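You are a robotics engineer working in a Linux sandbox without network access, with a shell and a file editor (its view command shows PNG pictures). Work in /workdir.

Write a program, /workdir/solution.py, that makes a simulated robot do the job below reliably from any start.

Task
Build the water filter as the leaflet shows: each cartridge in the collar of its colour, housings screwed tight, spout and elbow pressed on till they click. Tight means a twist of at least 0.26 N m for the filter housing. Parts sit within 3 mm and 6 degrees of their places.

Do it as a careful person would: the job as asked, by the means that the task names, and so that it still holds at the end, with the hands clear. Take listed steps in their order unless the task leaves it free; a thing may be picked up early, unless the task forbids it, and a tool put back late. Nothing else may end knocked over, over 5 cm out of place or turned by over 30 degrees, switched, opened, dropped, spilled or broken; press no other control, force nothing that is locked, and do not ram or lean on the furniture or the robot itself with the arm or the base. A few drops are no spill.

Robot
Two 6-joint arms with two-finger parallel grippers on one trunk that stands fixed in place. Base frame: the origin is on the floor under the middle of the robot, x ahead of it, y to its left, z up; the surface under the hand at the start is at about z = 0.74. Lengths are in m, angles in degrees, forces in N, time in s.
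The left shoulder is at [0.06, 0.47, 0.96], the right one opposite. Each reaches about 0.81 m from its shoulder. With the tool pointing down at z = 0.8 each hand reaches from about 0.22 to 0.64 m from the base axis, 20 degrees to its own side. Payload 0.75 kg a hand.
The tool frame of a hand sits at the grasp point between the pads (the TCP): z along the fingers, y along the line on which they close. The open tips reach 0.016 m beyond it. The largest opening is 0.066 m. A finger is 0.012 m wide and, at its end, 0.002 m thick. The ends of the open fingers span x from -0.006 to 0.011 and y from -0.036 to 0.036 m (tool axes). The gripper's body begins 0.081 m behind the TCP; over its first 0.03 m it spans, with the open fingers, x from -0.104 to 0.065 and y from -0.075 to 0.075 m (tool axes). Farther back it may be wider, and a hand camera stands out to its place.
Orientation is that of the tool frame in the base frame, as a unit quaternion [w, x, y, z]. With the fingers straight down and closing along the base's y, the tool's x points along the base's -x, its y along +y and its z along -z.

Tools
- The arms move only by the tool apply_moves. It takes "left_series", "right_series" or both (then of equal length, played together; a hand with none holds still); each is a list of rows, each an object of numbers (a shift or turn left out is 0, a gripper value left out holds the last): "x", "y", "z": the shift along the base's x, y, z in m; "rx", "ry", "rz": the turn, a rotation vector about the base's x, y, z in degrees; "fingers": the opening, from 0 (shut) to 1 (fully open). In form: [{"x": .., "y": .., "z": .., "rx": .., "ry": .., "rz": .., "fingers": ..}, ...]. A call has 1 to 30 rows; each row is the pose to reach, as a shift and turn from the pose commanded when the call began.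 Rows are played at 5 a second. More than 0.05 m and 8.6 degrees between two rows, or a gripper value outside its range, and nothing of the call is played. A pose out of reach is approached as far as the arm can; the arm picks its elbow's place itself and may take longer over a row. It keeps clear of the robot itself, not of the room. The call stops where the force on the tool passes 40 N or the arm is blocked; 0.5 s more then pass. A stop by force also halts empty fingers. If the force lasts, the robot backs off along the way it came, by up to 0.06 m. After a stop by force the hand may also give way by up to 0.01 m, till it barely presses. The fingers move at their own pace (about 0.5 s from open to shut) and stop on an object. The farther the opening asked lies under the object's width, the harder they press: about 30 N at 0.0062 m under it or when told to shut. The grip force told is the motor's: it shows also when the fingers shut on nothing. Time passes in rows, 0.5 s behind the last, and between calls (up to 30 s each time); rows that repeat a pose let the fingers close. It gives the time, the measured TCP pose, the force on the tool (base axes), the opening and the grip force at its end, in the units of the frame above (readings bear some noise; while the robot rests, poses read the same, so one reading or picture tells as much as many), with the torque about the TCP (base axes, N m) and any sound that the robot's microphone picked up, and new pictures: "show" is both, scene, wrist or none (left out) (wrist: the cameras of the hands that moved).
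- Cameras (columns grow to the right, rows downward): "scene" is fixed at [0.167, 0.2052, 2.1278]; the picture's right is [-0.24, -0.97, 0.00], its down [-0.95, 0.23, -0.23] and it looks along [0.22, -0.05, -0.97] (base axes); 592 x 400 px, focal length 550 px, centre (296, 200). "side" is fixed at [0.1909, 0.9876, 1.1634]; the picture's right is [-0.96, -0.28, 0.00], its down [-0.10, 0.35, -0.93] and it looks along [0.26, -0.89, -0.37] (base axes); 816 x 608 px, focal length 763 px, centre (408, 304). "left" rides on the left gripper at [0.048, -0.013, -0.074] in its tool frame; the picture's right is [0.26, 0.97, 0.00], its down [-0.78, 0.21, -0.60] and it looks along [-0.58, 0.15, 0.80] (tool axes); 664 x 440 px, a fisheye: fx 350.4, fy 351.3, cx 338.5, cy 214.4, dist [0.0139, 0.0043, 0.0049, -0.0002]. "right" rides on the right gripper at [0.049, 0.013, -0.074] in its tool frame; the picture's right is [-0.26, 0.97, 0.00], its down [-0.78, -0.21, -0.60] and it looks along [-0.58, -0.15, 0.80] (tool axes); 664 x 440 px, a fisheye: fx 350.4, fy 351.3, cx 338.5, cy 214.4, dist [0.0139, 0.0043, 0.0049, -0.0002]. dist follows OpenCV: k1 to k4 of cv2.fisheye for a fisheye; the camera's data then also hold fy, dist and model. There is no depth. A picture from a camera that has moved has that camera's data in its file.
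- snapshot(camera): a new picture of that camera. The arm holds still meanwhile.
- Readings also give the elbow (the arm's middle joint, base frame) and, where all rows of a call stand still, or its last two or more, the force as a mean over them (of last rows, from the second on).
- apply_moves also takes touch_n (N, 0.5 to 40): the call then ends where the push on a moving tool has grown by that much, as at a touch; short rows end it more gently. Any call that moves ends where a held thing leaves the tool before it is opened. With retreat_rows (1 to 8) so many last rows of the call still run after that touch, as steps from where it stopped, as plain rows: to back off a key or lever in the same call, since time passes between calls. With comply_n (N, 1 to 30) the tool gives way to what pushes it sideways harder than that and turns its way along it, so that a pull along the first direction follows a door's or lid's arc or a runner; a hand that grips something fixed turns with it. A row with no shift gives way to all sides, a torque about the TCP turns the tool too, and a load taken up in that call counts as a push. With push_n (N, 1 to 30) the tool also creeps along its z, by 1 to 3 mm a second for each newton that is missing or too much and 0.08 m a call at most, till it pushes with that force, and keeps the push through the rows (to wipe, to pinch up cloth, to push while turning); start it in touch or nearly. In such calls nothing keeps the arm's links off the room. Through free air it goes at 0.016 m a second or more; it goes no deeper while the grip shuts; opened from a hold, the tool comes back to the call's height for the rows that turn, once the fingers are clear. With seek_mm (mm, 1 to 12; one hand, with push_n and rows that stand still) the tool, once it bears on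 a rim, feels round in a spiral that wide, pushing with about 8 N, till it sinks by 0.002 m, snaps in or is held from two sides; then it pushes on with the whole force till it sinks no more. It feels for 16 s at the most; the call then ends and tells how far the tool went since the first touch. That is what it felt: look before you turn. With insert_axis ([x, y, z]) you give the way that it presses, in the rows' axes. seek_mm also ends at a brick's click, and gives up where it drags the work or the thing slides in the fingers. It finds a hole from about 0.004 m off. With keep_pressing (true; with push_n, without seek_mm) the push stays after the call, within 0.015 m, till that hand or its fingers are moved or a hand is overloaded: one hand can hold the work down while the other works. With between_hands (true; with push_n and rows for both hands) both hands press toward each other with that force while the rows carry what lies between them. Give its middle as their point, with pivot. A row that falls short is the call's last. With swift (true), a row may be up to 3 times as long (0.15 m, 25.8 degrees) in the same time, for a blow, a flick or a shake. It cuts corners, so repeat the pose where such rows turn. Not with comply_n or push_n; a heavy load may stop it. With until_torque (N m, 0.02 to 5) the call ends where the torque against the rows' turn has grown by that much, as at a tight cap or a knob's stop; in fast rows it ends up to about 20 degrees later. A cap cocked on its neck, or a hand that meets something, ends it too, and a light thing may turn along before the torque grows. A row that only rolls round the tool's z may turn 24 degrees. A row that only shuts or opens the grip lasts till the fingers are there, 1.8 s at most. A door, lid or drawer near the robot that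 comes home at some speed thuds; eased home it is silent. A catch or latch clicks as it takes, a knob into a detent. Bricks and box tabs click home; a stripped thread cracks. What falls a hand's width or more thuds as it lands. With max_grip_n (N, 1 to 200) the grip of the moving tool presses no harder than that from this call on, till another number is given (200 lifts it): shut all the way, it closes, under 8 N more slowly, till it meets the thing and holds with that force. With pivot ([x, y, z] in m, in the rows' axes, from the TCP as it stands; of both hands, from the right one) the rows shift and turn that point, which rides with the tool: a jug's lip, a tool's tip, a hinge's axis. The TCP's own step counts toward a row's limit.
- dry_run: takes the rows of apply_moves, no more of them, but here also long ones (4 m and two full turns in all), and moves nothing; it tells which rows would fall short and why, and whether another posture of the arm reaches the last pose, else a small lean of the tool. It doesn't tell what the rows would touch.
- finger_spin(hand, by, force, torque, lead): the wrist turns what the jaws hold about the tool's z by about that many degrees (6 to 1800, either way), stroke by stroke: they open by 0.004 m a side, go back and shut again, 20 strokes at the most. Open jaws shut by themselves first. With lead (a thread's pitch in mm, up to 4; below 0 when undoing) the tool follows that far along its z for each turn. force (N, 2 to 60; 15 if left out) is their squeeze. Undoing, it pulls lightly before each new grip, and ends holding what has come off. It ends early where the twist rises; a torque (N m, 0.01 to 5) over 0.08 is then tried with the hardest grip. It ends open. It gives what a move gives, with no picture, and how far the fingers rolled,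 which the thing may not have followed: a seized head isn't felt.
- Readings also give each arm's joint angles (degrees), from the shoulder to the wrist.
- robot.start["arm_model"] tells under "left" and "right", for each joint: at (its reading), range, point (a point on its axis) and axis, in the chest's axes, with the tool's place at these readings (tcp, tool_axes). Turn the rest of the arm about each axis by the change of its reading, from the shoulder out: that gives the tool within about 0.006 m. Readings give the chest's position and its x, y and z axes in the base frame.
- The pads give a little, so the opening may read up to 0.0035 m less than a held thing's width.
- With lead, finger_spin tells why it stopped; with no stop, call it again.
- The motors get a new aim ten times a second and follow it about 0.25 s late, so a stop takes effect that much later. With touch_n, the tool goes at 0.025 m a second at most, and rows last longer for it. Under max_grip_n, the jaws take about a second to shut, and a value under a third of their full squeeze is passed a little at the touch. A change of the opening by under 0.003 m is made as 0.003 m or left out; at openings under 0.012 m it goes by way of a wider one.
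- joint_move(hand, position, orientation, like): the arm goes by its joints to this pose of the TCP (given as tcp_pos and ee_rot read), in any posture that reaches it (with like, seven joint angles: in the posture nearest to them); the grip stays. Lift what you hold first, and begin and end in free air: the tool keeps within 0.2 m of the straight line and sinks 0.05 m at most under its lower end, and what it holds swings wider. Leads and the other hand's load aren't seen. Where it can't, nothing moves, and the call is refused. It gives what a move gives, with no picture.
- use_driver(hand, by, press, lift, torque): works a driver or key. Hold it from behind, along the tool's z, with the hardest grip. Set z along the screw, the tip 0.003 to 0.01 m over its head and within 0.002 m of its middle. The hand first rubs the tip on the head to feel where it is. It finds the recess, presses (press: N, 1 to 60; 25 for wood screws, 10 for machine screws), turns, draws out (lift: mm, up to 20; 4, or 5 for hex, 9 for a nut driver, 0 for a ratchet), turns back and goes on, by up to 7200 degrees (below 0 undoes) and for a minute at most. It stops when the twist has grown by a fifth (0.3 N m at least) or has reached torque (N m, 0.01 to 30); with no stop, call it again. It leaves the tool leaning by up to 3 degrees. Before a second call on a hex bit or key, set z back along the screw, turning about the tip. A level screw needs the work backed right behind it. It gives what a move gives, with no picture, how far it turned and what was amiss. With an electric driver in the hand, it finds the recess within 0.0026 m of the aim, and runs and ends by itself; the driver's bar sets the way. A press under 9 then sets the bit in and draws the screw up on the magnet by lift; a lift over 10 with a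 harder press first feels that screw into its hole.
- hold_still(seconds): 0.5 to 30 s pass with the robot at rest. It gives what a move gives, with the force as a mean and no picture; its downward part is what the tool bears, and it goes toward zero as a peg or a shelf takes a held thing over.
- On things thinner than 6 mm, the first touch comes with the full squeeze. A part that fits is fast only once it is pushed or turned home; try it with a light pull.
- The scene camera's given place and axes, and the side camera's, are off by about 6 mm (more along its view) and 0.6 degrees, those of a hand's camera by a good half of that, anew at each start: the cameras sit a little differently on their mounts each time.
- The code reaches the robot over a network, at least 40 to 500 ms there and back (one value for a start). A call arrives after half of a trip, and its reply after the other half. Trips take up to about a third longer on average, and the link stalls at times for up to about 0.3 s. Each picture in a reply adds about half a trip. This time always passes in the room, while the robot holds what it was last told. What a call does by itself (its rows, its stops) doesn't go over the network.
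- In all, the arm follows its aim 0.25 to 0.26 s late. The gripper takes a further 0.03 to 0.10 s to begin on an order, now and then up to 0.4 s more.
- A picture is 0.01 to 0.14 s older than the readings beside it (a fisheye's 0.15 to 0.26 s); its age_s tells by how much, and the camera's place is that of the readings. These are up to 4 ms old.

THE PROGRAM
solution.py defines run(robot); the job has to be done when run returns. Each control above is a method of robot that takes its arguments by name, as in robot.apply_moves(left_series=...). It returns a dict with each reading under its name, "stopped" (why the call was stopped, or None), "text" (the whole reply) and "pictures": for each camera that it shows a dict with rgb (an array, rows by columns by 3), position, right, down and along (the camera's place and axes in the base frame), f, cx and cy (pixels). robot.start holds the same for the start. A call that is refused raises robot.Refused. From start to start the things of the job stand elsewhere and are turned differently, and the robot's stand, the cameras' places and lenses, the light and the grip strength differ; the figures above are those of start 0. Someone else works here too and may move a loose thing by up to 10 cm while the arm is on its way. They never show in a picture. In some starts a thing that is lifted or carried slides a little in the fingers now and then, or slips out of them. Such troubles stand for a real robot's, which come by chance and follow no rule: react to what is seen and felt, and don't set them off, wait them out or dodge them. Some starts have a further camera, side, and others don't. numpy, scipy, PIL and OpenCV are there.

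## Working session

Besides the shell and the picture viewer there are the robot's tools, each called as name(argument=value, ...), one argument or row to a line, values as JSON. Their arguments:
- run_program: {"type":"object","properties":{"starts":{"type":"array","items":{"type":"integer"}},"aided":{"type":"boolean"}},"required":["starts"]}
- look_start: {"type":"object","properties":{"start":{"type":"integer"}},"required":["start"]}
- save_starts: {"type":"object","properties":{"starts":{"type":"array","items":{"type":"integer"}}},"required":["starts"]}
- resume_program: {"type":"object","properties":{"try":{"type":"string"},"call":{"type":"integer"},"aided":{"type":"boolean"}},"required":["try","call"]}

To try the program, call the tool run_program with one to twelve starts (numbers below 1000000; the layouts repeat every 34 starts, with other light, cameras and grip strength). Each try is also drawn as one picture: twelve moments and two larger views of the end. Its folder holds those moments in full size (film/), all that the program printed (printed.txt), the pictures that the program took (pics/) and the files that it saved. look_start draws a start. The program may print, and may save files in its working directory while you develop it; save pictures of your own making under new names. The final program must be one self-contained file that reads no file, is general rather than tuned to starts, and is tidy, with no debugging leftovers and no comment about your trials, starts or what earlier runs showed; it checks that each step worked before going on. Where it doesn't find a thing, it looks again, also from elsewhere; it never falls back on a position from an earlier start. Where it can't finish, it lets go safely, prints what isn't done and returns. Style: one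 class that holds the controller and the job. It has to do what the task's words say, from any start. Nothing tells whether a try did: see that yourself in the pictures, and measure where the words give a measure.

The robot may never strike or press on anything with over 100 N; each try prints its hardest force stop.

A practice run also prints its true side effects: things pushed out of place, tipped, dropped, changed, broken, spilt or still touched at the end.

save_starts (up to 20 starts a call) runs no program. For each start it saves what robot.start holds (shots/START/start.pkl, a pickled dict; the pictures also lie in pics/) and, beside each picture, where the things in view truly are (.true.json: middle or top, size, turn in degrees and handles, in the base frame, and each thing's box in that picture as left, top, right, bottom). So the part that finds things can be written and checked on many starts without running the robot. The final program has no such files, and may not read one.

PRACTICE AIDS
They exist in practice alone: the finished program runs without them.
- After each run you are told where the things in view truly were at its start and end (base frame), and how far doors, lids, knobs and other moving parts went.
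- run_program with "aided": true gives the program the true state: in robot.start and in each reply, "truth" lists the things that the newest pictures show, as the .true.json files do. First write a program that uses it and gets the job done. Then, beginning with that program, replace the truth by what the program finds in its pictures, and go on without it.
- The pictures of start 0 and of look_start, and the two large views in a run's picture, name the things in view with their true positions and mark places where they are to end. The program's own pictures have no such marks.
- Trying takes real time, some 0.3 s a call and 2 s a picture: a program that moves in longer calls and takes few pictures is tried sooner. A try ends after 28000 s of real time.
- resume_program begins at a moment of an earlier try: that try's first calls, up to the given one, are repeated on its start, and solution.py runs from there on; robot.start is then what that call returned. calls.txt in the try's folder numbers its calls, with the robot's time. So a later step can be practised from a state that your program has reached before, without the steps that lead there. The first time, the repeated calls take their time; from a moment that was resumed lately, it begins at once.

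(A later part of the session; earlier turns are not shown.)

View /workdir/dev/a.png

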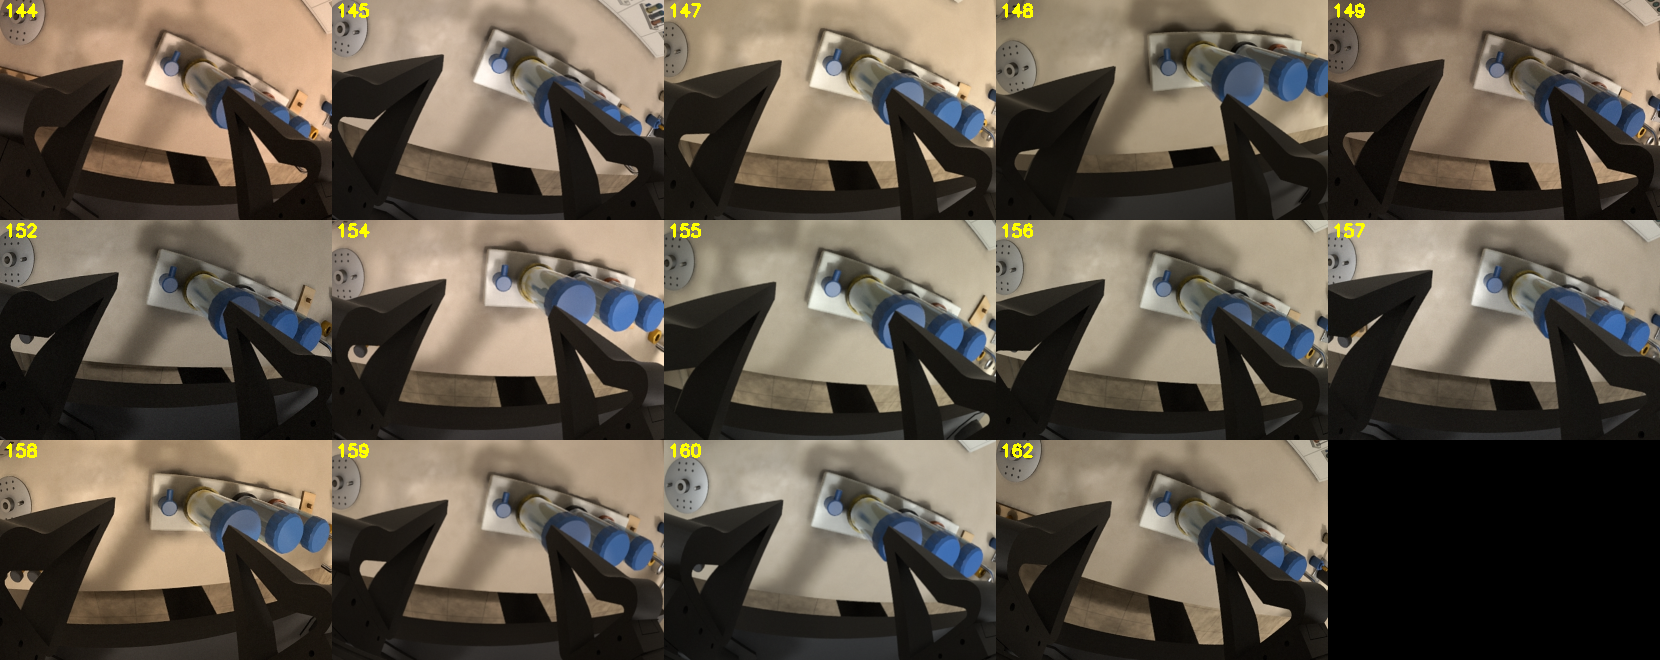

